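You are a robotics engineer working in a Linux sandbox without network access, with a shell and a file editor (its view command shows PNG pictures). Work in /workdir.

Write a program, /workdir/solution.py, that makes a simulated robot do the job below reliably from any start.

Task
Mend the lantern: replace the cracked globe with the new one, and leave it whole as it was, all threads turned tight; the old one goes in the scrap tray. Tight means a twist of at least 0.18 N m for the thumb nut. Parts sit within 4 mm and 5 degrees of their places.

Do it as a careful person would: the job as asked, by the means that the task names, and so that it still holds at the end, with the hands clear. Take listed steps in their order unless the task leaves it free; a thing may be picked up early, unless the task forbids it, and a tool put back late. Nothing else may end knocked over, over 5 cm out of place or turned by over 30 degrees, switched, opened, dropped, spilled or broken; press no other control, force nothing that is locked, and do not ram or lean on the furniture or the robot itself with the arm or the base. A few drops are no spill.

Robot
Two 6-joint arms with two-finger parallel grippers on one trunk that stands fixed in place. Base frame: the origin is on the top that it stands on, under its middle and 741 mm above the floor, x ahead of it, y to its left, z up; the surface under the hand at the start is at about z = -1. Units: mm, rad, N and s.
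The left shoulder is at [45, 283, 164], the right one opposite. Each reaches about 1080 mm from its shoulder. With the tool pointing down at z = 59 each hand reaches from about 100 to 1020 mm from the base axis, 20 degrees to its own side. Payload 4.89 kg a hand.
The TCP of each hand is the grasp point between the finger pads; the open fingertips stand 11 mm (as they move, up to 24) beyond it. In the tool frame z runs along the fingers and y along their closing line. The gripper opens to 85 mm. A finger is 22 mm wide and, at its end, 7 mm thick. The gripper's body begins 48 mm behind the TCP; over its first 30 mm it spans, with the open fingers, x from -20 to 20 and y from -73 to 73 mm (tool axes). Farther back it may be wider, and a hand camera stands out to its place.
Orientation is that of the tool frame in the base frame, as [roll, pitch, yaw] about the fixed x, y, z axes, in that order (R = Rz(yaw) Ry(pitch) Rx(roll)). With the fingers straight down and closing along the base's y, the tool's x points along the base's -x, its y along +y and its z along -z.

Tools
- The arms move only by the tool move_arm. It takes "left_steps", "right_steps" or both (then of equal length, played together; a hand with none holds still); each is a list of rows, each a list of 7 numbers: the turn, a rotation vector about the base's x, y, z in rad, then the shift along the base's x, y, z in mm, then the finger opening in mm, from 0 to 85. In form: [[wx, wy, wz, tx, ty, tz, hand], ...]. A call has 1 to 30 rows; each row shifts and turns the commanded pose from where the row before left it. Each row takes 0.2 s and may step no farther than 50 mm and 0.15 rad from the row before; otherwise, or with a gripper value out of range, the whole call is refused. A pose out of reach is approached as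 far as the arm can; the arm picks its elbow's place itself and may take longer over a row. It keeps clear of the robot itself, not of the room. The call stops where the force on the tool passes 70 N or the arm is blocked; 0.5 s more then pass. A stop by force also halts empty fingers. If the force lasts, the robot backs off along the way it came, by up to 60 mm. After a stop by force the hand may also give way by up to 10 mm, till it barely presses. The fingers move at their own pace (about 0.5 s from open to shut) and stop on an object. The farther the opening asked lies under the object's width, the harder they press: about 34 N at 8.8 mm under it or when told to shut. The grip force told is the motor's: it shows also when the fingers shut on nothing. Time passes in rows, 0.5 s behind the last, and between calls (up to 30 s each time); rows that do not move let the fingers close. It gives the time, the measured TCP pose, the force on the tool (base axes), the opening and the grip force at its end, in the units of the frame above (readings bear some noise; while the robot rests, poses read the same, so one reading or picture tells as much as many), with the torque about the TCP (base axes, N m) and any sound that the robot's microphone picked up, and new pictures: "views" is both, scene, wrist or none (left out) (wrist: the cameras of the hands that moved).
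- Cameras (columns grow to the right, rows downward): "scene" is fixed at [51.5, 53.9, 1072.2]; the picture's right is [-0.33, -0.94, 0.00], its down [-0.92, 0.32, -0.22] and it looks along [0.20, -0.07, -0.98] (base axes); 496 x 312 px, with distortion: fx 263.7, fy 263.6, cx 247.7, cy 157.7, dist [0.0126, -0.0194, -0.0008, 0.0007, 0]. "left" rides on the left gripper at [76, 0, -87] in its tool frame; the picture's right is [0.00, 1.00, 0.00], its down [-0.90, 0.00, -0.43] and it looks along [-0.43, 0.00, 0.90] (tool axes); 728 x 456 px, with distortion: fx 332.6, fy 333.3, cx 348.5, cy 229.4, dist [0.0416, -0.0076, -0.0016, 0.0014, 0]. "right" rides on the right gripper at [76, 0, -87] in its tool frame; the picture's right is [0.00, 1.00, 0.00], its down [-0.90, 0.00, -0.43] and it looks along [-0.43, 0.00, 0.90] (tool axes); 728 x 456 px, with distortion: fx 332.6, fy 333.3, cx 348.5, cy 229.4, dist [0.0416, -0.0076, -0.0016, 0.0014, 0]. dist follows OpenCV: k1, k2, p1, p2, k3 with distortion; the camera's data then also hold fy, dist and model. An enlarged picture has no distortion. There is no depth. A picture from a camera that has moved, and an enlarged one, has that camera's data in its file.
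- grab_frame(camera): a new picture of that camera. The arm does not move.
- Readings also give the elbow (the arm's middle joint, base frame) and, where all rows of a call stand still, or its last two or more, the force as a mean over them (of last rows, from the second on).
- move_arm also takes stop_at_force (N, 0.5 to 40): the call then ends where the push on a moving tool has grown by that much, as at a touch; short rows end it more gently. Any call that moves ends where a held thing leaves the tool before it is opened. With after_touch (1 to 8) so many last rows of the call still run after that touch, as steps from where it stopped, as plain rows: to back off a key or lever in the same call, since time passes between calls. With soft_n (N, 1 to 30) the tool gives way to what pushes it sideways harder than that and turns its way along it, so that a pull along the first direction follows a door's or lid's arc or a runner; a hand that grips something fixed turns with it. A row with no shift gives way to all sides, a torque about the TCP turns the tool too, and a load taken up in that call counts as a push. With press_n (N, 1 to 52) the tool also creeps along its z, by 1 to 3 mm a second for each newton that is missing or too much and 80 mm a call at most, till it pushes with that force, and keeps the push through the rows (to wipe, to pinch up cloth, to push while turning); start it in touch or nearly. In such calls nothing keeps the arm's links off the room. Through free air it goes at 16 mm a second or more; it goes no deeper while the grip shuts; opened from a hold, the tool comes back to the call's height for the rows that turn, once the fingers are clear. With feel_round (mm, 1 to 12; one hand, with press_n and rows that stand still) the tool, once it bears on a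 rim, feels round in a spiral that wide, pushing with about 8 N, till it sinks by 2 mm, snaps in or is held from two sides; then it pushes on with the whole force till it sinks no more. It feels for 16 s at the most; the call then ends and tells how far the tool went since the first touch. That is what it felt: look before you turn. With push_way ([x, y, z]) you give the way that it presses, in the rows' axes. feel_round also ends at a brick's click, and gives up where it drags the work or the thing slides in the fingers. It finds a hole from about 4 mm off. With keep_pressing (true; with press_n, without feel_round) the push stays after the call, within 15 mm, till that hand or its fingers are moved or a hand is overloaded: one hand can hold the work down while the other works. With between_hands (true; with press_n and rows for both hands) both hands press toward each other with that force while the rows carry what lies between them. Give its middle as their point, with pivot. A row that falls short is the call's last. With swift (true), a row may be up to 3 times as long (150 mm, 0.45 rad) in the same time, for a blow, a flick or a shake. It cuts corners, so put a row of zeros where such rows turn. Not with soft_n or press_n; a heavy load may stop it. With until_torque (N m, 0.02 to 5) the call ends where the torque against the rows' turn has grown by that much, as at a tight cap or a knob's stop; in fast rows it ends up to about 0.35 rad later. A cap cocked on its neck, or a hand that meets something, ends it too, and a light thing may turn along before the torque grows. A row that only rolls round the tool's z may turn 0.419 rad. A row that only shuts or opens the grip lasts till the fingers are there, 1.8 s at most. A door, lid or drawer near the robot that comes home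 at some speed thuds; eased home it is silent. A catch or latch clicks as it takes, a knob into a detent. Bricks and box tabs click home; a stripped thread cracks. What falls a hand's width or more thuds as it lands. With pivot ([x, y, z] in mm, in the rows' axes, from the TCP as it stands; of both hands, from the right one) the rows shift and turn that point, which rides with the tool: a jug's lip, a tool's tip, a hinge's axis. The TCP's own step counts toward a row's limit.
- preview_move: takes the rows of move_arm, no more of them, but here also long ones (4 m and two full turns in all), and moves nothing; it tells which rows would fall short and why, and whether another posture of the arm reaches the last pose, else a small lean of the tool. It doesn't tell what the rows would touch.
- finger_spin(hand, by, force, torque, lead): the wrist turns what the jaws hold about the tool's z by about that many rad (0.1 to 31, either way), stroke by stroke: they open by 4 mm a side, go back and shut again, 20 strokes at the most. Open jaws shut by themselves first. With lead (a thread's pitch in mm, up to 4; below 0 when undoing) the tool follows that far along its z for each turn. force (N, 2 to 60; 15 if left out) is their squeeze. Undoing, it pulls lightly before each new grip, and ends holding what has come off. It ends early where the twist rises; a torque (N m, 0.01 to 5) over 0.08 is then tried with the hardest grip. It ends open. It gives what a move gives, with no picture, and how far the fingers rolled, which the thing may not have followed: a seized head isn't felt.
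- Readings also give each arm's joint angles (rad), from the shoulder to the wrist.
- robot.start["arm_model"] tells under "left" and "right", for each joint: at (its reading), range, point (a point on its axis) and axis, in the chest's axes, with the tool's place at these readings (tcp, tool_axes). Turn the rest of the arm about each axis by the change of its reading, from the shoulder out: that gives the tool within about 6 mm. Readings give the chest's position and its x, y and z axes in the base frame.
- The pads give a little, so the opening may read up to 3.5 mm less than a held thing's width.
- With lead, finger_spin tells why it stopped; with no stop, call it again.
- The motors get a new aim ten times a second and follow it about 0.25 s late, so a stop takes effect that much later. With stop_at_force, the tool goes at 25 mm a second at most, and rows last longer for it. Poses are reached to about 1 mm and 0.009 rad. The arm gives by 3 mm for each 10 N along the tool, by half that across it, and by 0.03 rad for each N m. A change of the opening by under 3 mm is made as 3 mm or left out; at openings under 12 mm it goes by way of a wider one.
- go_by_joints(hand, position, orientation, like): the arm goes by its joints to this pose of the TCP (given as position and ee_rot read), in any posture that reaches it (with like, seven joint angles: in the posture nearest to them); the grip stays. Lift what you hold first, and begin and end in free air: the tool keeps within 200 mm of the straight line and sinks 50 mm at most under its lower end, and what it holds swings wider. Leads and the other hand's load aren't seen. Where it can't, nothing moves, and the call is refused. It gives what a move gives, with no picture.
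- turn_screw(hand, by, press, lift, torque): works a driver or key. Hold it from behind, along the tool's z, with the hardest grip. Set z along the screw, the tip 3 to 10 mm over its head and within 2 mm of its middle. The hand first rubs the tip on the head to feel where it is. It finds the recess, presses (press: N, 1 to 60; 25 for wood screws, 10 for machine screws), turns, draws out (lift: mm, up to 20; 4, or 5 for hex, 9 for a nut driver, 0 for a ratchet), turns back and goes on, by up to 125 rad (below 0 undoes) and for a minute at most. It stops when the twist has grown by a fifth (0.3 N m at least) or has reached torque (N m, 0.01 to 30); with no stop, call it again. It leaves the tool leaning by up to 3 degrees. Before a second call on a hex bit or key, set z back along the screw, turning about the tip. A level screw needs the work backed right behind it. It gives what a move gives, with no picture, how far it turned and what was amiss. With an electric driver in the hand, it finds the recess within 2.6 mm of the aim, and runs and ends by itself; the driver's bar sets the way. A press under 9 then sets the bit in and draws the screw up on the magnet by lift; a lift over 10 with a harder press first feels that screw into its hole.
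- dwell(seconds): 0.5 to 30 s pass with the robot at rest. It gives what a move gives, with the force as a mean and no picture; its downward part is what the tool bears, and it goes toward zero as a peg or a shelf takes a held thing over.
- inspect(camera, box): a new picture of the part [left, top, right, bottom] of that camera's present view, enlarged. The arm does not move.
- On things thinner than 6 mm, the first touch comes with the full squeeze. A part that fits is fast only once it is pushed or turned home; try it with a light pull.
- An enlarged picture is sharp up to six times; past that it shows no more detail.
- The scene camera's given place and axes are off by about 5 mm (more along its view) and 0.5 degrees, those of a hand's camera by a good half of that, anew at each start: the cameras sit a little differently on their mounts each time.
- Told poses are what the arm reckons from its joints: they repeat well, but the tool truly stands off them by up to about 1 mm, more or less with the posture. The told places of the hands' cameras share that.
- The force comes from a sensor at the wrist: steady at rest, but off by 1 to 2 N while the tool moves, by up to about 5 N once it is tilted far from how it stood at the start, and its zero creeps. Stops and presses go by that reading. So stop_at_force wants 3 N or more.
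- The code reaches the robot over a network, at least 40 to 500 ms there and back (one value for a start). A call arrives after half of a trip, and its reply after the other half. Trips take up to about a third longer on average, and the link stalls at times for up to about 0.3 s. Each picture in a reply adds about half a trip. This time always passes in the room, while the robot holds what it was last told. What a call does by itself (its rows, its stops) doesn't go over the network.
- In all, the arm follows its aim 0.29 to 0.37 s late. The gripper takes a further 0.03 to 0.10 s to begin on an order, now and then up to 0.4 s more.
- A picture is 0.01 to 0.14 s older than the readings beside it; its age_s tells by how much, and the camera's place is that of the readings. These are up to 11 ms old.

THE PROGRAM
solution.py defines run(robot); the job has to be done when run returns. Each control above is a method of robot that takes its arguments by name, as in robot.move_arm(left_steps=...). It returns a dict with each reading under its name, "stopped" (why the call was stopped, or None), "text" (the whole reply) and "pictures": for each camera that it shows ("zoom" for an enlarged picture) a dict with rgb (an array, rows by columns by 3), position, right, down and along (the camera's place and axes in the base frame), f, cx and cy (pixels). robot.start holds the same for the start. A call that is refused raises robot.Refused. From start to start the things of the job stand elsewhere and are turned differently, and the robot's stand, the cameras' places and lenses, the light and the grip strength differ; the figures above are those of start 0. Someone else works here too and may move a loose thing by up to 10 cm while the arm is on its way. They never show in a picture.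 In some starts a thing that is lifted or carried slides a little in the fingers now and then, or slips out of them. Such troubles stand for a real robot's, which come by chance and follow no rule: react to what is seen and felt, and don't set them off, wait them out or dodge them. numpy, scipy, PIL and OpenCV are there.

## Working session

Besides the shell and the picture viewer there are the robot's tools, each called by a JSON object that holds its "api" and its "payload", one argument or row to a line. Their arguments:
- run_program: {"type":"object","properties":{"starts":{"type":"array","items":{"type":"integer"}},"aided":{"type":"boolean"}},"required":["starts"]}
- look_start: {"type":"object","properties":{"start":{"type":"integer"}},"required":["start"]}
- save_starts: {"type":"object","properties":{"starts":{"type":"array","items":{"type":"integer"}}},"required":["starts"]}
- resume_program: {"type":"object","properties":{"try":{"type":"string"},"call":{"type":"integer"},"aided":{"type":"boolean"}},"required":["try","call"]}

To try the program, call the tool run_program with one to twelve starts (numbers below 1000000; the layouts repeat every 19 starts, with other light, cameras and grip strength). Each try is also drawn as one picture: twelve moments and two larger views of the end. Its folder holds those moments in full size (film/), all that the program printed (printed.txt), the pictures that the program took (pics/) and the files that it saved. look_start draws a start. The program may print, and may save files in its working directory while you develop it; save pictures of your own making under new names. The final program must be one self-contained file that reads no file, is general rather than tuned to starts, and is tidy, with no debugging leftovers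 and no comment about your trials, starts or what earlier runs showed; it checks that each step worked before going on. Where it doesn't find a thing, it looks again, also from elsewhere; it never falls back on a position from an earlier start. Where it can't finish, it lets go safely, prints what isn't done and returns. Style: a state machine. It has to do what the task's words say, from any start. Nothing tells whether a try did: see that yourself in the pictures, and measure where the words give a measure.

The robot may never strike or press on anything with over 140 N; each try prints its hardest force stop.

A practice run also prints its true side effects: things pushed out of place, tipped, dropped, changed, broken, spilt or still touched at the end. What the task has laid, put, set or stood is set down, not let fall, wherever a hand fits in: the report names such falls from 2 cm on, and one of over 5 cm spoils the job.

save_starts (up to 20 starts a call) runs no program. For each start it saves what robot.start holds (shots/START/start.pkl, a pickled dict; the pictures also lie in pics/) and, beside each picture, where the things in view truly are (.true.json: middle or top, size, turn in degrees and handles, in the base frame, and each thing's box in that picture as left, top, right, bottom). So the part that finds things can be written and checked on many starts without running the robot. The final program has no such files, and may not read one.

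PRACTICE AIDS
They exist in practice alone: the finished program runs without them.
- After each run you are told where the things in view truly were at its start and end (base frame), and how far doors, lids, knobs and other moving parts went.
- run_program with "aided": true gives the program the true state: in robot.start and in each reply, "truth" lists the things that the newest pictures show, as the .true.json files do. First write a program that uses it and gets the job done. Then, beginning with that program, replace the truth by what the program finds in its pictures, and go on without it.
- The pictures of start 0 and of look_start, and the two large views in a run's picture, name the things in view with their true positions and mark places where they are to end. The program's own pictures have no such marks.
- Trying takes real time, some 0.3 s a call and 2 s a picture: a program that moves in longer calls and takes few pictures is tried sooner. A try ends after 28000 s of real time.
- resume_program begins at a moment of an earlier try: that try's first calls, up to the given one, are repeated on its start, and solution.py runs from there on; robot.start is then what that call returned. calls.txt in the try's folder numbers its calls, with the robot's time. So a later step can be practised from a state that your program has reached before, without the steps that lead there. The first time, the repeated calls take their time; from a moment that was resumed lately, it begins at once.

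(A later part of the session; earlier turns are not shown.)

```bash
cd /workdir && wc -l main.py && sed -n 1,520p main.py
```

```text
1171 main.py
"""Mend the lantern: swap its cracked globe for the new one.

A state machine unscrews the thumb nut, sets nut and hood aside, stands the
cracked globe in the scrap tray, builds the lantern up again round the new globe
and turns the nut tight. One arm works at a time while the other rests aloft.
Things are found with the hand cameras. Units are mm, rad and N; the place of a
round thing is the middle of its foot.
"""
from collections import Counter, namedtuple
from enum import Enum, auto

import cv2
import numpy as np
from scipy.ndimage import distance_transform_edt, maximum_filter
from scipy.optimize import least_squares
from scipy.spatial.transform import Rotation

# ---------------------------------------------------------------- the things

# rings: level circular edges (radii, height); patches: (colour, inner radius, outer radius, height).
Shape = namedtuple("Shape", "rings patches")
# A coloured rectangle whose length rises at `slope`, with its middle at `height`.
Panel = namedtuple("Panel", "colour width length slope height")
# width: across the jaws; opening: of the jaws round it; grip: the TCP over its foot; seat: its foot over the table.
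Part = namedtuple("Part", "name radius height width opening grip seat shape")

GLOBE_SHAPE = Shape((((28, 25.3), 75), ((28.3,), 0)), (("glass", 25, 29, 75),))
NUT = Part("thumb nut", 14, 16, 28, 44, 26.5, 189, Shape((((14.05, 3.25), 16),), ()))
HOOD = Part("hood", 50, 34, 42, 62, 40, 155, Shape((((50,), 1), ((19,), 34)), (("green", 25, 48, 5),)))
OLD_GLOBE = Part("cracked globe", 28.5, 75, 57, 85, 78.5, 80, GLOBE_SHAPE)
NEW_GLOBE = OLD_GLOBE._replace(name="new globe")
BURNER = Shape((((55.9,), 36), ((35.1, 31.8), 87.5)), (("green", 42, 54, 40),))
ROD_TIP = Shape((((2.1,), 203), ((3.0,), 201.5)), ())
TRAY = Panel("red", 150, 120, 0, 22)
LEAFLET = Panel("white", 420, 298, 1.08, 133)

TRAY_FLOOR = 4
LANTERN_TOP = 205
PITCH = 1.0
THREAD = 6.0            # how much higher the nut stands once it is off its thread
TIGHT = 0.18            # N m

# ---------------------------------------------------------------- the robot

UP = np.array([0.0, 0.0, 1.0])
WORK_MIDDLE = np.array([300.0, 0.0, 0.0])
TRAVEL = 300            # height of the empty hand over the table, clear of everything
LOOKOUT = 420           # its height to search from
ROLL = 2.8              # usable roll of the wrist, to either side
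STAND_OFF = 60          # the hand stands this far beyond a place to look past what it holds
ROBOT_POSTS = [(0, 0, 70, 130), (60, 420, 130, 110), (60, -420, 130, 110)]


class Setback(Exception):
    """A step went wrong, but the job can go on after a new look."""


class Slipped(Setback):
    """The held part has left the fingers."""


class Failure(Exception):
    """The job cannot be finished."""


def wrap(angle):
    return (angle + np.pi) % (2 * np.pi) - np.pi


def ramp(value, low, high):
    return np.clip((value - low) / (high - low), 0, 1)


def apart(a, b):
    """The level distance between points."""
    return np.linalg.norm(np.asarray(a)[..., :2] - np.asarray(b)[..., :2], axis=-1)


def ahead(yaw):
    return np.array([np.cos(yaw), np.sin(yaw), 0.0])


def pointing(yaw, tilt=0.0):
    """The tool pointing down, its camera looking toward `yaw` and its fingers raised that way by `tilt`."""
    return Rotation.from_euler("yz", [np.pi - tilt, yaw])


def tip_reach(gap):
    """How far the fingertips stand beyond the TCP."""
    return np.interp(gap, [28, 42, 57, 70, 85], [24, 22.4, 19.8, 16.5, 11])


def grid(centre, half, step):
    """The points of a level square grid, rows along x and columns along y."""
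    i, j = np.mgrid[-half:half + 1, -half:half + 1] * step
    return np.stack([i, j, 0 * i], axis=-1) + centre


# ---------------------------------------------------------------- seeing

class View:
    """An undistorted picture of a hand camera, with the fingers and their load masked out."""

    def __init__(self, picture, tcp, tool, gap, mount):
        self.rgb = picture["rgb"].astype(np.float32)
        self.tool = tool
        self.lens = np.array([[picture["f"], 0, picture["cx"]], [0, picture["f"], picture["cy"]], [0, 0, 1]])
        self.told_origin = np.array(picture["position"])
        self.told_axes = np.array([picture[axis] for axis in ("right", "down", "along")])
        self.remount(mount)
        self.valid = np.ones(self.rgb.shape[:2], np.float32)
        y, z = gap / 2, tip_reach(gap)
        pad = [(y - 0.5, z), (y + 8, z), (y + 8, z - 40), (y - 0.5, z - 40)]
        link = [(y + 12, z - 20), (y + 32, z - 52), (y + 32, -60), (12, -60), (y + 4, z - 38)]
        for outline in (pad, link):
            for side in (-1, 1):
                self.hide(tcp + np.array([(x, side * b, c) for x in (-12, 12) for b, c in outline]) @ tool.T)

    def remount(self, mount):
        """Correct the camera's told place by a shift and a turn in the tool's axes."""
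        self.origin = self.told_origin + self.tool @ mount[:3]
        self.matrix = self.lens @ self.told_axes @ Rotation.from_rotvec(-self.tool @ mount[3:]).as_matrix()

    def hide(self, corners):
        cv2.fillConvexPoly(self.valid, cv2.convexHull(self.project(corners).astype(np.int32)), 0)

    def hide_round(self, place, outline):
        """Mask out a round thing, given as circles (radius, height) over its place."""
        round_about = np.array([ahead(angle) for angle in np.arange(0, 6.2, 0.3)])
        self.hide(np.vstack([place + radius * round_about + height * UP for radius, height in outline]))

    def project(self, points):
        scaled = (points - self.origin) @ self.matrix.T
        return scaled[..., :2] / np.maximum(scaled[..., 2:], 1)

    def on_plane(self, pixel, z):
        ray = np.linalg.solve(self.matrix, [*pixel, 1])
        return self.origin + ray * (z - self.origin[2]) / ray[2]

    def plan(self, centre, half, step):
        """The colours and their validity at the points of grid(centre, half, step)."""
        corner = centre - [half * step, half * step, 0] - self.origin
        warp = self.matrix @ np.column_stack([(0, step, 0), (step, 0, 0), corner])
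        pixels = step * self.lens[0, 0] / np.linalg.norm(centre - self.origin)
        rgb = cv2.GaussianBlur(self.rgb, (0, 0), 0.4 * pixels) if pixels > 1 else self.rgb
        flags = cv2.INTER_LINEAR | cv2.WARP_INVERSE_MAP
        return [cv2.warpPerspective(image, warp, (2 * half + 1,) * 2, flags=flags) for image in (rgb, self.valid)]


def colour(rgb, name):
    """How far each pixel is of that colour, from 0 to 1."""
    r, g, b = np.moveaxis(np.log(rgb + 8), -1, 0)
    if name == "green":
        return ramp(g - r, 0.05, 0.25) * ramp(g - b, -0.1, 0.05)
    if name == "red":
        return ramp(r - 2 * g + b, 0.25, 0.45) * ramp(r - g, 0.2, 0.4)
    if name == "white":
        return ramp(np.abs(r - b), 0.3, 0.15) * ramp(g, 4.7, 5.0)
    if name == "glass":
        return ramp(np.abs(r - b), 0.42, 0.25) * ramp(g, 4.3, 4.7)
    return ramp(r - b, 0.2, 0.3) * ramp(np.abs(r - 2 * g + b), 0.35, 0.25)      # wood


def edges(rgb, valid):
    """Thin edges as complex numbers: their clearness up to 1, at twice the angle of their normal."""
    gx, gy = np.gradient(cv2.GaussianBlur(np.log(rgb + 25), (0, 0), 0.9), axis=(0, 1))
    field = ((gx + 1j * gy) ** 2).mean(axis=2)
    power, normal = np.abs(field), np.angle(field) / 2
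    rows, cols = np.indices(power.shape, np.float32)
    crest = cv2.erode(valid, np.ones((3, 3))) > 0.9
    for way in (-1, 1):
        crest &= power >= cv2.remap(power, cols + way * np.sin(normal), rows + way * np.cos(normal), cv2.INTER_LINEAR)
    return crest * field / (power + 0.012 ** 2)


def match(view, shape, centre, half, step):
    """How well the shape fits, from 0 to 1, at each point of grid(centre, half, step)."""
    def layer(radius, height):
        rim = int(radius / step) + 4
        i, j = np.mgrid[-rim:rim + 1, -rim:rim + 1]
        return *view.plan(centre + height * UP, half + rim, step), (i + 1j * j) * step

    def gather(image, kernel):
        rim = len(kernel) // 2
        return cv2.filter2D(image.astype(np.float32), -1, kernel.astype(np.float32))[rim:-rim, rim:-rim]

    scores = []
    for radii, height in shape.rings:
        rgb, valid, spoke = layer(max(radii), height)
        field = edges(rgb, valid)
        for radius in radii:
            ring = np.exp(-0.6 * ((np.abs(spoke) - radius) / step) ** 2 + 2j * np.angle(spoke))
            scores.append((gather(field.real, ring.real) + gather(field.imag, ring.imag)) * step / (2 * np.pi * radius))
    score = np.mean(scores, axis=0)
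    for name, inner, outer, height in shape.patches:
        rgb, valid, spoke = layer(outer, height)
        band = (np.abs(spoke) >= inner) & (np.abs(spoke) <= outer)
        share = gather(colour(rgb, name) * valid, band) / (gather(valid, band) + 1)
        score *= 0.3 + 0.7 * ramp(share, 0.05, 0.5)
    return score


def best_match(views, shape, centre, reach, step, shun=()):
    """The likeliest place within reach of centre and outside the circles to shun, and its score."""
    half = int(reach / step)
    maps = [match(view, shape, centre, half, step) for view in views]
    score = maps[0] if len(maps) == 1 else np.mean([maximum_filter(one, 5) for one in maps], axis=0)
    places = grid(centre, half, step)
    for middle, radius in shun:
        score[apart(places, middle) < radius] = 0
    best = np.unravel_index(score.argmax(), score.shape)
    return places[best], float(score[best])


def fit(view, rings, guess, slack):
    """Refine a place, its height free by about `slack`; also the share of the rings that edges bear out."""
    step, rays, owner, circles = 0.25, [], [], []
    for radii, height in rings:
        middle, half = guess + height * UP, int((max(radii) + 3) / step)
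        field = edges(*view.plan(middle, half, step))
        i, j = np.nonzero(np.abs(field) > 0.3)
        spoke = (i - half + 1j * (j - half)) * step
        radial = np.cos(np.angle(field[i, j]) - 2 * np.angle(spoke)) > 0.5
        for radius in radii:
            near = spoke[radial & (np.abs(np.abs(spoke) - radius) < 2.5)]
            rays += list(np.c_[near.real, near.imag, 0 * near.real] + middle - view.origin)
            owner += [len(circles)] * len(near)
            circles.append((radius, height))
    if len(rays) < 20:
        return guess, 0.0
    rays, owner = np.array(rays), np.array(owner)
    radii, heights = np.array(circles)[owner].T

    def spokes(place):
        hits = view.origin + rays * ((place[2] + heights - view.origin[2]) / rays[:, 2])[:, None] - place
        return hits[:, 0] + 1j * hits[:, 1]

    def misses(place):
        return np.abs(spokes(place)) - radii

    shift = np.zeros(3)
    for width in (1.0, 0.7, 0.5, 0.4, 0.4):
        weight = np.exp(-0.25 * (misses(guess + shift) / width) ** 2) / np.sqrt(radii)
        shift = least_squares(lambda s: np.r_[weight * misses(guess + s), 0.5 * s[2] / slack], shift, method="lm").x
    place = guess + shift
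    close = np.abs(misses(place)) < 0.6
    sectors = np.angle(spokes(place), deg=True) // 10
    return place, len(set(zip(owner[close], sectors[close]))) / (36 * len(circles))


def locate(view, shape, guess, reach, rises=(0,), slack=0.3, step=1.0):
    """The exact place of the shape near the guess, at one of these heights over it, or None."""
    tries = [best_match([view], shape, guess + rise * UP, reach, step) for rise in rises]
    place, score = max(tries, key=lambda found: found[1])
    place, support = fit(view, shape.rings, place, slack)
    return place if score > 0.25 and support > 0.4 else None


def find_panel(views, panel, centre, reach):
    """The place and the yaw of the panel within reach of centre, or None."""
    u, v = (axis.ravel() for axis in np.meshgrid(np.linspace(-1, 1, 7), np.linspace(-1, 1, 7)))
    rim = np.maximum(np.abs(u), np.abs(v)) == 1
    along = np.r_[u * (panel.length / 2 - 8), u[rim] * (panel.length / 2 + 12)]
    across = np.r_[v * (panel.width / 2 - 8), v[rim] * (panel.width / 2 + 12)]
    weight = np.r_[np.full(len(u), 1 / len(u)), np.full(rim.sum(), -1 / rim.sum())]
    flat, z = along * np.cos(panel.slope) + 1j * across, centre[2] + panel.height + along * np.sin(panel.slope)
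    masks = [np.pad(cv2.GaussianBlur(colour(view.rgb, panel.colour) * view.valid, (0, 0), 2), 1) for view in views]
    x, y, yaw = centre[0], centre[1], 0.0
    for span, step, swing, notch in ((reach, 16, np.pi / 2, 0.1), (16, 2, 0.12, 0.02)):
        shifts = np.arange(-span, span + 1, step)
        places = (x + shifts[:, None] + 1j * (y + shifts)).ravel()
        found = []
        for turn in yaw + np.arange(-swing, swing, notch):
            level = places[:, None] + flat * np.exp(1j * turn)
            points = np.stack(np.broadcast_arrays(level.real, level.imag, z), axis=-1)
            scores = 0
            for view, mask in zip(views, masks):
                col, row = np.clip(view.project(points) + 1.5, 0, np.array(mask.shape[::-1]) - 1).astype(int).T
                scores = scores + weight @ mask[row, col] / len(views)
            best = scores.argmax()
            found.append((scores[best], places[best].real, places[best].imag, turn))
        score, x, y, yaw = max(found)
    return (np.array([x, y, centre[2]]), yaw) if score > 0.2 else None


def solve_mount(views, lantern):
    """A camera's error on its mount, from views all round the whole lantern; its place; the misfit."""
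    shape = lantern_shape([OLD_GLOBE, HOOD, NUT])
    guesses = [best_match([view], shape, lantern, 16, 1.0)[0] for view in views]
    spread = np.array([3, 3, 3, 0.005, 0.005, 0.005])
    unknown = np.zeros(8)

    def misses(values):
        for view in views:
            view.remount(values[:6] * spread)
        return np.ravel([(view.on_plane(pixel, z) - lantern)[:2] - values[6:] for view, pixel, z in sightings])

    for _ in range(3):
        sightings = [(view, view.project(fit(view, [ring], guess, 10)[0] + ring[1] * UP), lantern[2] + ring[1])
                     for view, guess in zip(views, guesses) for ring in shape.rings]
        unknown = least_squares(lambda values: np.r_[misses(values) / 0.15, values[:6]], unknown, loss="soft_l1").x
        misfit = np.percentile(np.abs(misses(unknown)), 90)
        guesses = [lantern + [*unknown[6:], 0]] * len(views)
    return unknown[:6] * spread, guesses[0], misfit


def lantern_shape(stack):
    """What shows of the lantern from above with these parts on it."""
    def seated(features, part):
        return tuple((*feature[:-1], feature[-1] + part.seat) for feature in features)

    if HOOD not in stack:
        return BURNER
    rings = seated(HOOD.shape.rings, HOOD)
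    if NUT in stack:
        rings = rings[:1] + seated(NUT.shape.rings, NUT)
    return Shape(rings, seated(HOOD.shape.patches, HOOD))


# ---------------------------------------------------------------- moving

class Arm:
    """One arm with its gripper and camera. A pose is a point, a yaw and a tilt, as in pointing()."""

    def __init__(self, robot, side):
        self.robot, self.side, self.reply = robot, side, robot.start
        model = robot.start["arm_model"][side]
        self.base = np.add(robot.start["chest position"], model["point"][0])
        self.sidestep = np.subtract(model["tcp"], model["point"][0]) @ model["axis"][1]
        self.rest_point = np.array([215, np.copysign(310, self.base[1]), 660])
        self.aim = self.point, self.facing      # the commanded pose, as far as it is known
        self.opening = 85.0
        self.load = None            # the part between the fingers
        self.hold = None            # its foot, from the TCP in the tool's axes
        self.turned = Counter()     # how far it has turned each part about the upright
        self.mount = np.zeros(6)
        self.calibrated = False
        self.eye = robot.start["pictures"][side]
        self.eye_point = (self.eye["position"] - self.point) @ self.axes
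        self.eye_axes = np.array([self.eye[axis] for axis in ("right", "down", "along")]) @ self.axes

    def read(self, name):
        return np.array(self.reply[f"{self.side}_{name}"], float)

    @property
    def point(self):
        return self.read("position")

    @property
    def facing(self):
        return Rotation.from_euler("xyz", self.read("ee_rot"))

    @property
    def axes(self):
        return self.facing.as_matrix()

    @property
    def yaw(self):
        heading = self.heading(self.point)
        return heading + wrap(np.arctan2(-self.axes[0, 1], self.axes[1, 1]) - heading)

    @property
    def tilt(self):
        return np.arctan2(-self.axes[2, 0], -self.axes[2, 2])

    @property
    def load_place(self):
        return self.point + self.axes @ self.hold

    def heading(self, point):
        """The tool's yaw at that point with the wrist in the middle of its roll."""
        x, y = (point - self.base)[:2]
        return np.arctan2(y, x) - np.arcsin(np.clip(self.sidestep / np.hypot(x, y), -1, 1))

    def rows(self, poses, stride, sweep=0.13):
        """Steps on straight lines from the present pose through these."""
        rows, last, facing = [], np.r_[self.aim[0], self.yaw, self.tilt], self.aim[1]
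        for pose in map(np.hstack, poses):
            change = pose - last
            count = 1 + int(max(np.linalg.norm(change[:3]) / stride, np.linalg.norm(change[3:]) / sweep))
            for between in np.linspace(last, pose, count + 1)[1:]:
                turn = pointing(*between[3:]) * facing.inv()
                rows.append(np.r_[turn.as_rotvec(), change[:3] / count])
                facing = turn * facing
            last = pose
        return rows

    def steps(self, rows):
        return {f"{self.side}_steps": [[*map(float, row), float(self.opening)] for row in rows]}

    def reaches(self, *poses):
        reply = self.robot.preview_move(**self.steps(self.rows(poses, stride=120, sweep=0.7)))
        return f"{self.side} hand would fall short" not in reply

    def play(self, rows, **guards):
        """Run the rows; true if something stopped them."""
        for first in range(0, len(rows), 30):
            batch, yaw = rows[first:first + 30], self.yaw
            self.reply = self.robot.move_arm(**self.steps(batch), **guards)
            self.follow_aim(batch, reset=self.reply["stopped"] or "press_n" in guards)
            self.turned[self.load] += self.yaw - yaw
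            if self.load and self.read("finger_gap") < self.load.width - 6:
                self.load = None
                raise Slipped("the part slipped out of the fingers")
            if self.reply["stopped"]:
                return True
        return False

    def follow_aim(self, rows, reset):
        """The rows move the commanded pose; readings scatter round it, so they correct it only by degrees."""
        point, facing = self.aim
        for row in rows:
            point, facing = point + row[3:], Rotation.from_rotvec(row[:3]) * facing
        shift, turn = self.point - point, (self.facing * facing.inv()).as_rotvec()
        lost = reset or np.linalg.norm(shift) > 5 or np.linalg.norm(turn) > 0.05
        trust = 1.0 if lost else 0.0 if self.load else 0.3
        self.aim = point + trust * shift, Rotation.from_rotvec(trust * turn) * facing

    def go(self, point, yaw=None, tilt=0.0):
        """Move through free air."""
        yaw = self.yaw if yaw is None else yaw
        for _ in range(2):
            if self.play(self.rows([(point, yaw, tilt)], stride=30 if self.load else 45) + [np.zeros(6)]):
                raise Setback(f"the {self.side} arm was stopped on its way")
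            if np.linalg.norm(self.point - point) < 5 and (pointing(yaw, tilt).inv() * self.facing).magnitude() < 0.05:
                return
        raise Setback(f"the {self.side} arm fell short of its aim")

    def rise_to(self, z):
        rise = z - self.point[2]
        if rise > 5 and self.shift(rise, count=int(rise / 30) + 1):
            raise Setback(f"the {self.side} arm was stopped on its way up")

    def feel_down(self, z, force=4):
        """Sink to that height, the last stretch slowly; true if the hand met something first."""
        depth = max(self.point[2] - z, 0.1)
        rows = []
        for stretch, stride in ((max(depth - 30, 0), 25), (min(depth, 30), 2)):
            count = int(np.ceil(stretch / stride))
            rows += [np.r_[0, 0, 0, 0, 0, -stretch / count] for _ in range(count)]
        return self.play(rows, stop_at_force=force)

    def shift(self, rise, count=1, **guards):
        return self.play([np.r_[0, 0, 0, 0, 0, rise / count]] * count, **guards)

    def roll(self, angle, sweep=0.4, rise=0.0, **guards):
        count = int(np.ceil(abs(angle) / sweep)) or 1
        return self.play([np.r_[0, 0, angle, 0, 0, rise] / count] * count, **guards)

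    def open(self, opening):
        self.opening, self.load = opening, None
        self.play([np.zeros(6)])

    def take(self, part, place):
        """Shut the fingers on the part that stands there; true if they hold it."""
        self.open(0)
        if abs(self.read("finger_gap") - part.width) > 4:
            self.open(part.opening)
            return False
        self.load, self.hold = part, (place - self.point) @ self.axes * [1, 0, 1]
        return True

    def look(self, centre=None, radius=None):
        """A picture of the ball round centre, or of all that the camera sees."""
        size = np.array(self.eye["rgb"].shape[1::-1])
        middle, half = size / 2, size / 2
        if centre is not None:
            x, y, z = self.eye_axes @ ((centre - self.point) @ self.axes - self.eye_point)
            half = half * np.clip(self.eye["f"] * radius / z / half[1], 1 / 6, 1)
            middle = np.clip(self.eye["f"] * np.array([x, y]) / z + [self.eye["cx"], self.eye["cy"]], half, size - half)
        box = [int(edge) for edge in (*(middle - half), *(middle + half))]
        picture = self.robot.inspect(camera=self.side, box=box)["pictures"]["zoom"]
        return View(picture, self.point, self.axes, self.read("finger_gap"), self.mount)

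    def look_past_load(self, centre, radius):
        view = self.look(centre, radius)
        if self.load:
            view.hide_round(self.load_place, [(self.load.radius + 1, 0), (self.load.width / 2 + 1, self.load.height)])
        return view

    def look_between_fingers(self, part, guess, rises=(0,), slack=0.3):
        view = self.look(guess + 0.7 * part.height * UP, part.radius + 18)
        return locate(view, part.shape, guess, 7, rises, slack)

    def check_hold(self):
        """See where the load sits in the fingers now, in case it has slid."""
        place = self.look_between_fingers(self.load, self.load_place, range(-12, 7, 2), slack=5)
        if place is not None:
            self.hold = (place - self.point) @ self.axes

    def balls(self, point, yaw, tilt, opening):
        """Balls (x, y, z, radius) that enclose the hand, its camera and the wrist in that pose."""
        y, z = opening / 2, tip_reach(opening)
        finger = [(-6, y + 4, z - 5, 6), (6, y + 4, z - 5, 6), (0, y + 8, z - 25, 13), (0, y + 14, -30, 20)]
        body = [(0, 0, -80, 42), (0, 0, -135, 45), (76, 0, -100, 34), (0, 0, -240, 55)]
        local = np.array(finger + [(a, -b, c, r) for a, b, c, r in finger] + body)
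        middles = point + pointing(yaw, tilt).apply(local[:, :3])
        heading = self.heading(middles[-1])
        knuckle = middles[-1] - 100 * ahead(heading)
        wrist = [knuckle, knuckle - self.sidestep * ahead(heading + np.pi / 2)]
        return np.c_[np.vstack([middles, wrist]), np.r_[local[:, 3], 60, 60]]


def grip_point(part, place, yaw, tilt):
    """Where the TCP has to be to grip the part that stands at that place."""
    reach = tip_reach(part.width)
    tips = place + (part.grip - reach + 11 * abs(np.sin(tilt))) * UP + 8 * np.sin(tilt) * ahead(yaw)
    return tips - pointing(yaw, tilt).apply(reach * UP)


# ---------------------------------------------------------------- the bench

class Bench:
    """What is known of the table and of the things on it."""

    CELL, CELLS = 5, 110

    def __init__(self):
        self.level = -5.0           # height of the table top
        self.lantern = None
```

```bash
cd /workdir && sed -n 520,860p main.py
```

```text
        self.lantern = None
        self.stack = [OLD_GLOBE, HOOD, NUT]
        self.nut_rise = 0.0         # of the nut over its seat
        self.loose = {}             # places of the parts that are off the lantern
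        self.tray = self.leaflet = None
        self.bare = np.zeros((2 * self.CELLS + 1,) * 2, bool)

    def over(self, place, height=0.0):
        return np.array([place[0], place[1], self.level + height])

    def seat(self, part):
        return self.over(self.lantern, part.seat + (self.nut_rise if part is NUT else 0))

    def place(self, part):
        return self.seat(part) if part in self.stack else self.loose[part]

    def put_on_lantern(self, part):
        if part not in self.stack:
            self.stack.append(part)
            del self.loose[part]

    def take_off_lantern(self, part, place):
        self.loose[part] = place
        if part in self.stack:
            self.stack.remove(part)

    def in_tray(self, place, margin):
        middle, yaw = self.tray
        along, across = (abs((place - middle) @ ahead(way)) for way in (yaw, yaw + np.pi / 2))
        return along < TRAY.length / 2 - margin and across < TRAY.width / 2 - margin

    def note_bare_wood(self, view):
        rgb, valid = view.plan(self.over(WORK_MIDDLE), self.CELLS, self.CELL)
        self.bare |= cv2.blur(colour(rgb, "wood") * valid, (3, 3)) > 0.5

    def note_blocked(self, place):
        self.bare[apart(grid(WORK_MIDDLE, self.CELLS, self.CELL), place) < 30] = False

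    def posts(self, without):
        """All that stands on the table but that part, as upright cylinders (x, y, radius, height)."""
        posts = [(*self.lantern[:2], 57, 70), (*self.lantern[:2], 38, 90), (*self.lantern[:2], 4, LANTERN_TOP)]
        for part in (*self.stack, *self.loose):
            if part is not without:
                x, y, z = self.place(part)
                posts += [(x, y, part.radius, z - self.level + 12), (x, y, part.width / 2, z - self.level + part.height)]
        middle, yaw = self.tray
        for u in np.linspace(-1, 1, 11):
            for a, b in ((u, -1), (u, 1), (-1, u), (1, u)):
                x, y, _ = middle + a * (TRAY.length / 2 - 3) * ahead(yaw) + b * (TRAY.width / 2 - 3) * ahead(yaw + np.pi / 2)
                posts.append((x, y, 7, 30))
        if self.leaflet:
            middle, yaw = self.leaflet
            for a in range(-65, 125, 15):
                for b in range(-210, 211, 20):
                    x, y, _ = middle + a * ahead(yaw) + b * ahead(yaw + np.pi / 2)
                    posts.append((x, y, 14, min(LEAFLET.height + a * np.tan(LEAFLET.slope), 2 * LEAFLET.height)))
        return np.array(posts)

    def hide_known(self, view, without):
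        """Mask all the other things out of the view."""
        for x, y, radius, height in self.posts(without):
            if apart((x, y), view.origin) < 500:
                view.hide_round(self.over((x, y)), [(radius, 0), (radius, height)])

    def clearance(self, balls, without):
        """The least gap between the balls and the things on the table."""
        posts = self.posts(without)
        beside = np.maximum(apart(balls[:, None], posts) - posts[:, 2], 0)
        above = np.maximum(balls[:, 2:3] - self.level - posts[:, 3], 0)
        bulky = balls[balls[:, 3] > 15]
        return min((np.hypot(beside, above) - balls[:, 3:]).min(), (bulky[:, 2] - self.level - bulky[:, 3]).min())

    def free_spots(self, part, arms):
        """Places on bare wood to set the part down within reach of these arms, the roomiest first."""
        spots = grid(self.over(WORK_MIDDLE), self.CELLS, self.CELL)[::3, ::3].reshape(-1, 3)
        room = distance_transform_edt(self.bare)[::3, ::3].ravel() * self.CELL
        for x, y, radius, height in (*self.posts(part), *ROBOT_POSTS):
            room = np.minimum(room, apart(spots, (x, y)) - radius - 0.3 * height)
        room -= part.radius
        merit = np.minimum(room, 60) - 0.1 * apart(spots, self.lantern)
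        for arm in arms:
            other_shoulder = (arm.base[0], -0.67 * arm.base[1])
            merit -= np.maximum(310 - apart(spots, arm.base), 0) + np.maximum(240 - apart(spots, other_shoulder), 0)
        merit[(room < 0) | (spots[:, 0] < 110)] = -np.inf
        for _ in range(8):
            if np.isfinite(merit.max()):
                spot = spots[merit.argmax()]
                merit[apart(spots, spot) < 40] = -np.inf
                yield spot


# ---------------------------------------------------------------- the job

class State(Enum):
    SURVEY = auto()
    CALIBRATE = auto()
    DECIDE = auto()
    APPROACH = auto()
    GRASP = auto()
    UNSCREW = auto()
    LIFT = auto()
    CARRY = auto()
    SET_DOWN = auto()
    FIT = auto()
    LET_GO = auto()
    SCREW = auto()
    TIGHTEN = auto()
    SEARCH = auto()
    RECOVER = auto()
    INSPECT = auto()
    DONE = auto()


class Goal(Enum):
    TABLE = auto()
    TRAY = auto()
    LANTERN = auto()


class Job:
    """The state machine. Each state is the method of its name, which returns the next state."""

    PATIENCE = 10               # how often a state may be entered for one part

    def __init__(self, robot):
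        self.robot = robot
        self.arms = [Arm(robot, "left"), Arm(robot, "right")]
        self.arm = None             # the arm that is not at rest
        self.bench = Bench()
        self.part = self.goal = None
        self.target = None          # where the carried part is to stand
        self.yaw = self.tilt = 0.0  # of the hand at the place where it works
        self.nut_threaded, self.nut_tight = True, False

    def run(self):
        state, visits = State.SURVEY, Counter()
        try:
            while state is not State.DONE:
                visits[state, self.part] += 1
                if visits[state, self.part] > self.PATIENCE:
                    raise Failure(f"the step '{state.name.lower()}' keeps failing")
                try:
                    state = getattr(self, state.name.lower())()
                except (Setback, self.robot.Refused) as setback:
                    print(f"Setback: {setback}.")
                    state = State.RECOVER
        except Failure as failure:
            self.give_up(failure)

    # ---- states

    def survey(self):
        """Find the lantern, the tray, the leaflet and the new globe, from more places if need be."""
        bench, views = self.bench, []
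        self.rest()
        for arm in self.arms:
            arm.go(arm.rest_point, 0, -0.1)
            views.append(arm.look())
        middle = bench.over(WORK_MIDDLE)
        for x, y, yaw in ((290, 0, 0), (340, -100, -1.2), (340, 140, 1.0)):
            self.arm.go(np.array([x, y, 510]), yaw, -0.2)
            views.append(self.arm.look())
            bench.lantern, score = best_match(views[-3:], lantern_shape(bench.stack), middle, 500, 2.0)
            bench.tray = find_panel(views, TRAY, middle, 450)
            if score > 0.35 and bench.tray:
                break
        if not bench.tray:
            raise Failure("the scrap tray was not found")
        bench.leaflet = find_panel(views, LEAFLET, middle, 450)
        bench.loose[NEW_GLOBE] = best_match(views, NEW_GLOBE.shape, middle, 500, 2.0, [(bench.lantern, 80)])[0]
        for view in views:
            bench.note_bare_wood(view)
        return State.CALIBRATE

    def calibrate(self):
        """Feel the lantern's height, and learn from views all round it how each camera sits on its hand."""
        bench = self.bench
        for arm in self.arms:
            if arm.calibrated:
                continue
            self.engage(arm)
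            heading = arm.heading(bench.lantern)
            if not arm.reaches((bench.over(bench.lantern, TRAVEL), heading, 0), (bench.seat(NUT), heading, 0)):
                continue
            arm.go(bench.over(bench.lantern, TRAVEL + 30), heading)
            view = arm.look(bench.seat(HOOD), 160)
            bench.lantern, score = best_match([view], lantern_shape(bench.stack), bench.over(bench.lantern), 120, 2.0)
            if score < 0.3:
                raise Setback("the lantern is not where it seemed to be")
            if not any(other.calibrated for other in self.arms):
                self.feel_level()
            views = []
            for height, roll, beyond in ((245, 0, 0), (245, -2.4, 0), (320, -2.4, STAND_OFF), (320, -0.8, 0),
                                         (320, 0.8, STAND_OFF), (320, 2.4, 0), (245, 2.4, 0)):
                pose = bench.over(bench.lantern, height) + beyond * ahead(heading + roll), heading + roll, 0
                if arm.reaches(pose):
                    arm.go(*pose)
                    views.append(arm.look(bench.over(bench.lantern, 170), 65))
            mount, bench.lantern, misfit = solve_mount(views, bench.over(bench.lantern))
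            if misfit > 0.7:
                raise Setback("the views of the lantern do not agree")
            arm.mount, arm.calibrated = mount, True
        if not any(arm.calibrated for arm in self.arms):
            raise Setback("no hand reaches the lantern")
        return State.DECIDE

    def decide(self):
        """Choose the next part and where it goes."""
        stack = self.bench.stack
        if OLD_GLOBE in stack:
            self.part = stack[-1]
            self.goal = Goal.TRAY if self.part is OLD_GLOBE else Goal.TABLE
        elif not self.scrapped():
            self.part, self.goal = OLD_GLOBE, Goal.TRAY
        elif not self.nut_tight:
            self.part, self.goal = (NEW_GLOBE, HOOD, NUT, NUT)[len(stack)], Goal.LANTERN
        else:
            return State.INSPECT
        return State.APPROACH

    def approach(self):
        """Bring a suitable hand over the part and see that it is still there."""
        bench, part = self.bench, self.part
        expected = bench.place(part)
        if not self.plan_grasp():
            print(f"No hand gets at the {part.name} where it seems to be.")
            return State.SEARCH
        arm = self.arm
        arm.opening = 85
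        arm.go(bench.over(grip_point(part, expected, self.yaw, self.tilt), TRAVEL), self.yaw, self.tilt)
        if part in bench.stack:
            if not self.sight_lantern():
                self.find_lantern()
                return State.DECIDE
        else:
            place = locate(arm.look(expected + part.height / 2 * UP, part.radius + 60), part.shape, expected, 40)
            if place is None:
                return State.SEARCH
            bench.loose[part] = place
        return State.GRASP if apart(bench.place(part), expected) < 12 else State.DECIDE

    def grasp(self):
        """Lower the open fingers round the part, centre them on it and shut them."""
        arm, part = self.arm, self.part
        point = grip_point(part, self.bench.place(part), self.yaw, self.tilt)
        arm.opening = part.opening
        arm.go(np.r_[point[:2], max(point[2] + 40, self.bench.level + 115)], self.yaw, self.tilt)
        if arm.feel_down(point[2], force=6):
            raise Setback(f"the fingers met something on the way down to the {part.name}")
        self.grip(self.bench.place(part))
        if part is NUT and part in self.bench.stack:
            if self.goal is Goal.LANTERN:
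                return State.SCREW
            if self.nut_threaded:
                return State.UNSCREW
        return State.LIFT

    def unscrew(self):
        """Turn the nut back, stroke by stroke, until a light pull takes it along."""
        arm, bench = self.arm, self.bench
        for _ in range(14):
            stroke = arm.heading(arm.point) + ROLL - arm.yaw
            if bench.nut_rise < 0.5:
                # Bearing down keeps the lantern from turning while the nut breaks loose.
                arm.shift(-2)
                arm.roll(0.8, sweep=0.06)
                arm.roll(stroke - 0.8, rise=PITCH * stroke / (2 * np.pi))
                arm.shift(2)
            else:
                arm.roll(stroke, rise=PITCH * stroke / (2 * np.pi))
            bench.nut_rise = min(bench.nut_rise + PITCH * stroke / (2 * np.pi), THREAD)
            if bench.nut_rise == THREAD and not arm.shift(4, count=8, stop_at_force=3):
                self.nut_threaded = False
                return State.LIFT
            self.regrip_nut(-ROLL)
        raise Failure("the thumb nut does not come off")

    def lift(self):
        """Draw the part straight up, clear of everything."""
        arm, bench, part = self.arm, self.bench, self.part
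        bench.take_off_lantern(part, arm.load_place)
        arm.shift(16, count=3)
        arm.rise_to(self.carrying_height())
        return State.CARRY

    def carry(self):
        """Take the part to its goal and look, past it, at the place where it is to stand."""
        arm, bench, part = self.arm, self.bench, self.part
        self.plan_delivery()
        expected = self.target
        above = np.r_[expected[:2], self.carrying_height() + (50 if part is HOOD else 0)]
        lookout = above + STAND_OFF * ahead(self.yaw), self.yaw, self.tilt
        arm.go(*(lookout if arm.reaches(lookout) else (above, self.yaw, self.tilt)))
        if self.goal is Goal.LANTERN:
            if not self.sight_lantern():
                self.find_lantern()
                return State.CARRY
            self.target = bench.seat(part)
        elif self.goal is Goal.TRAY:
            bench.tray = find_panel([arm.look_past_load(expected, 240)], TRAY, bench.tray[0], 130) or bench.tray
            self.target = bench.over(bench.tray[0], TRAY_FLOOR)
        if apart(self.target, expected) > 15:
            return State.CARRY
        arm.go(np.r_[self.tcp_for(self.target)[:2], self.carrying_height()], self.yaw, self.tilt)
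        return State.FIT if self.goal is Goal.LANTERN else State.SET_DOWN

    def set_down(self):
        """Lower the part until the table or the tray bears it."""
        arm = self.arm
        point = self.tcp_for(self.target)
        arm.go(point + 90 * UP, self.yaw, self.tilt)
        if not arm.feel_down(point[2] - 8):
            raise Setback(f"nothing bears the {self.part.name}")
        if arm.point[2] > point[2] + 3:
            arm.check_hold()
            if arm.load_place[2] > self.target[2] + 7:
                raise Setback(f"something is in the way under the {self.part.name}")
        return State.LET_GO

    def fit(self):
        """Lower the part over the rod onto its seat, giving way sideways where it catches."""
        arm, part = self.arm, self.part
        arm.check_hold()
        arm.go(self.tcp_for(self.bench.over(self.target, LANTERN_TOP + 14)), self.yaw)
        for attempt in range(4):
            touched = arm.feel_down(self.tcp_for(self.target)[2] - 5)
            if arm.load_place[2] > self.target[2] + 2:
                arm.check_hold()
            if touched and abs(arm.load_place[2] - self.target[2]) < 2.5:
                self.bench.put_on_lantern(part)
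                return State.SCREW if part is NUT else State.LET_GO
            if not touched:
                break
            if part is NUT and attempt:
                arm.shift(0, count=5, press_n=8, feel_round=4)
            else:
                arm.shift(0, count=10, press_n=7, soft_n=1)
            arm.shift(3)
        self.goal = Goal.TABLE
        raise Setback(f"the {part.name} does not go onto its seat")
```

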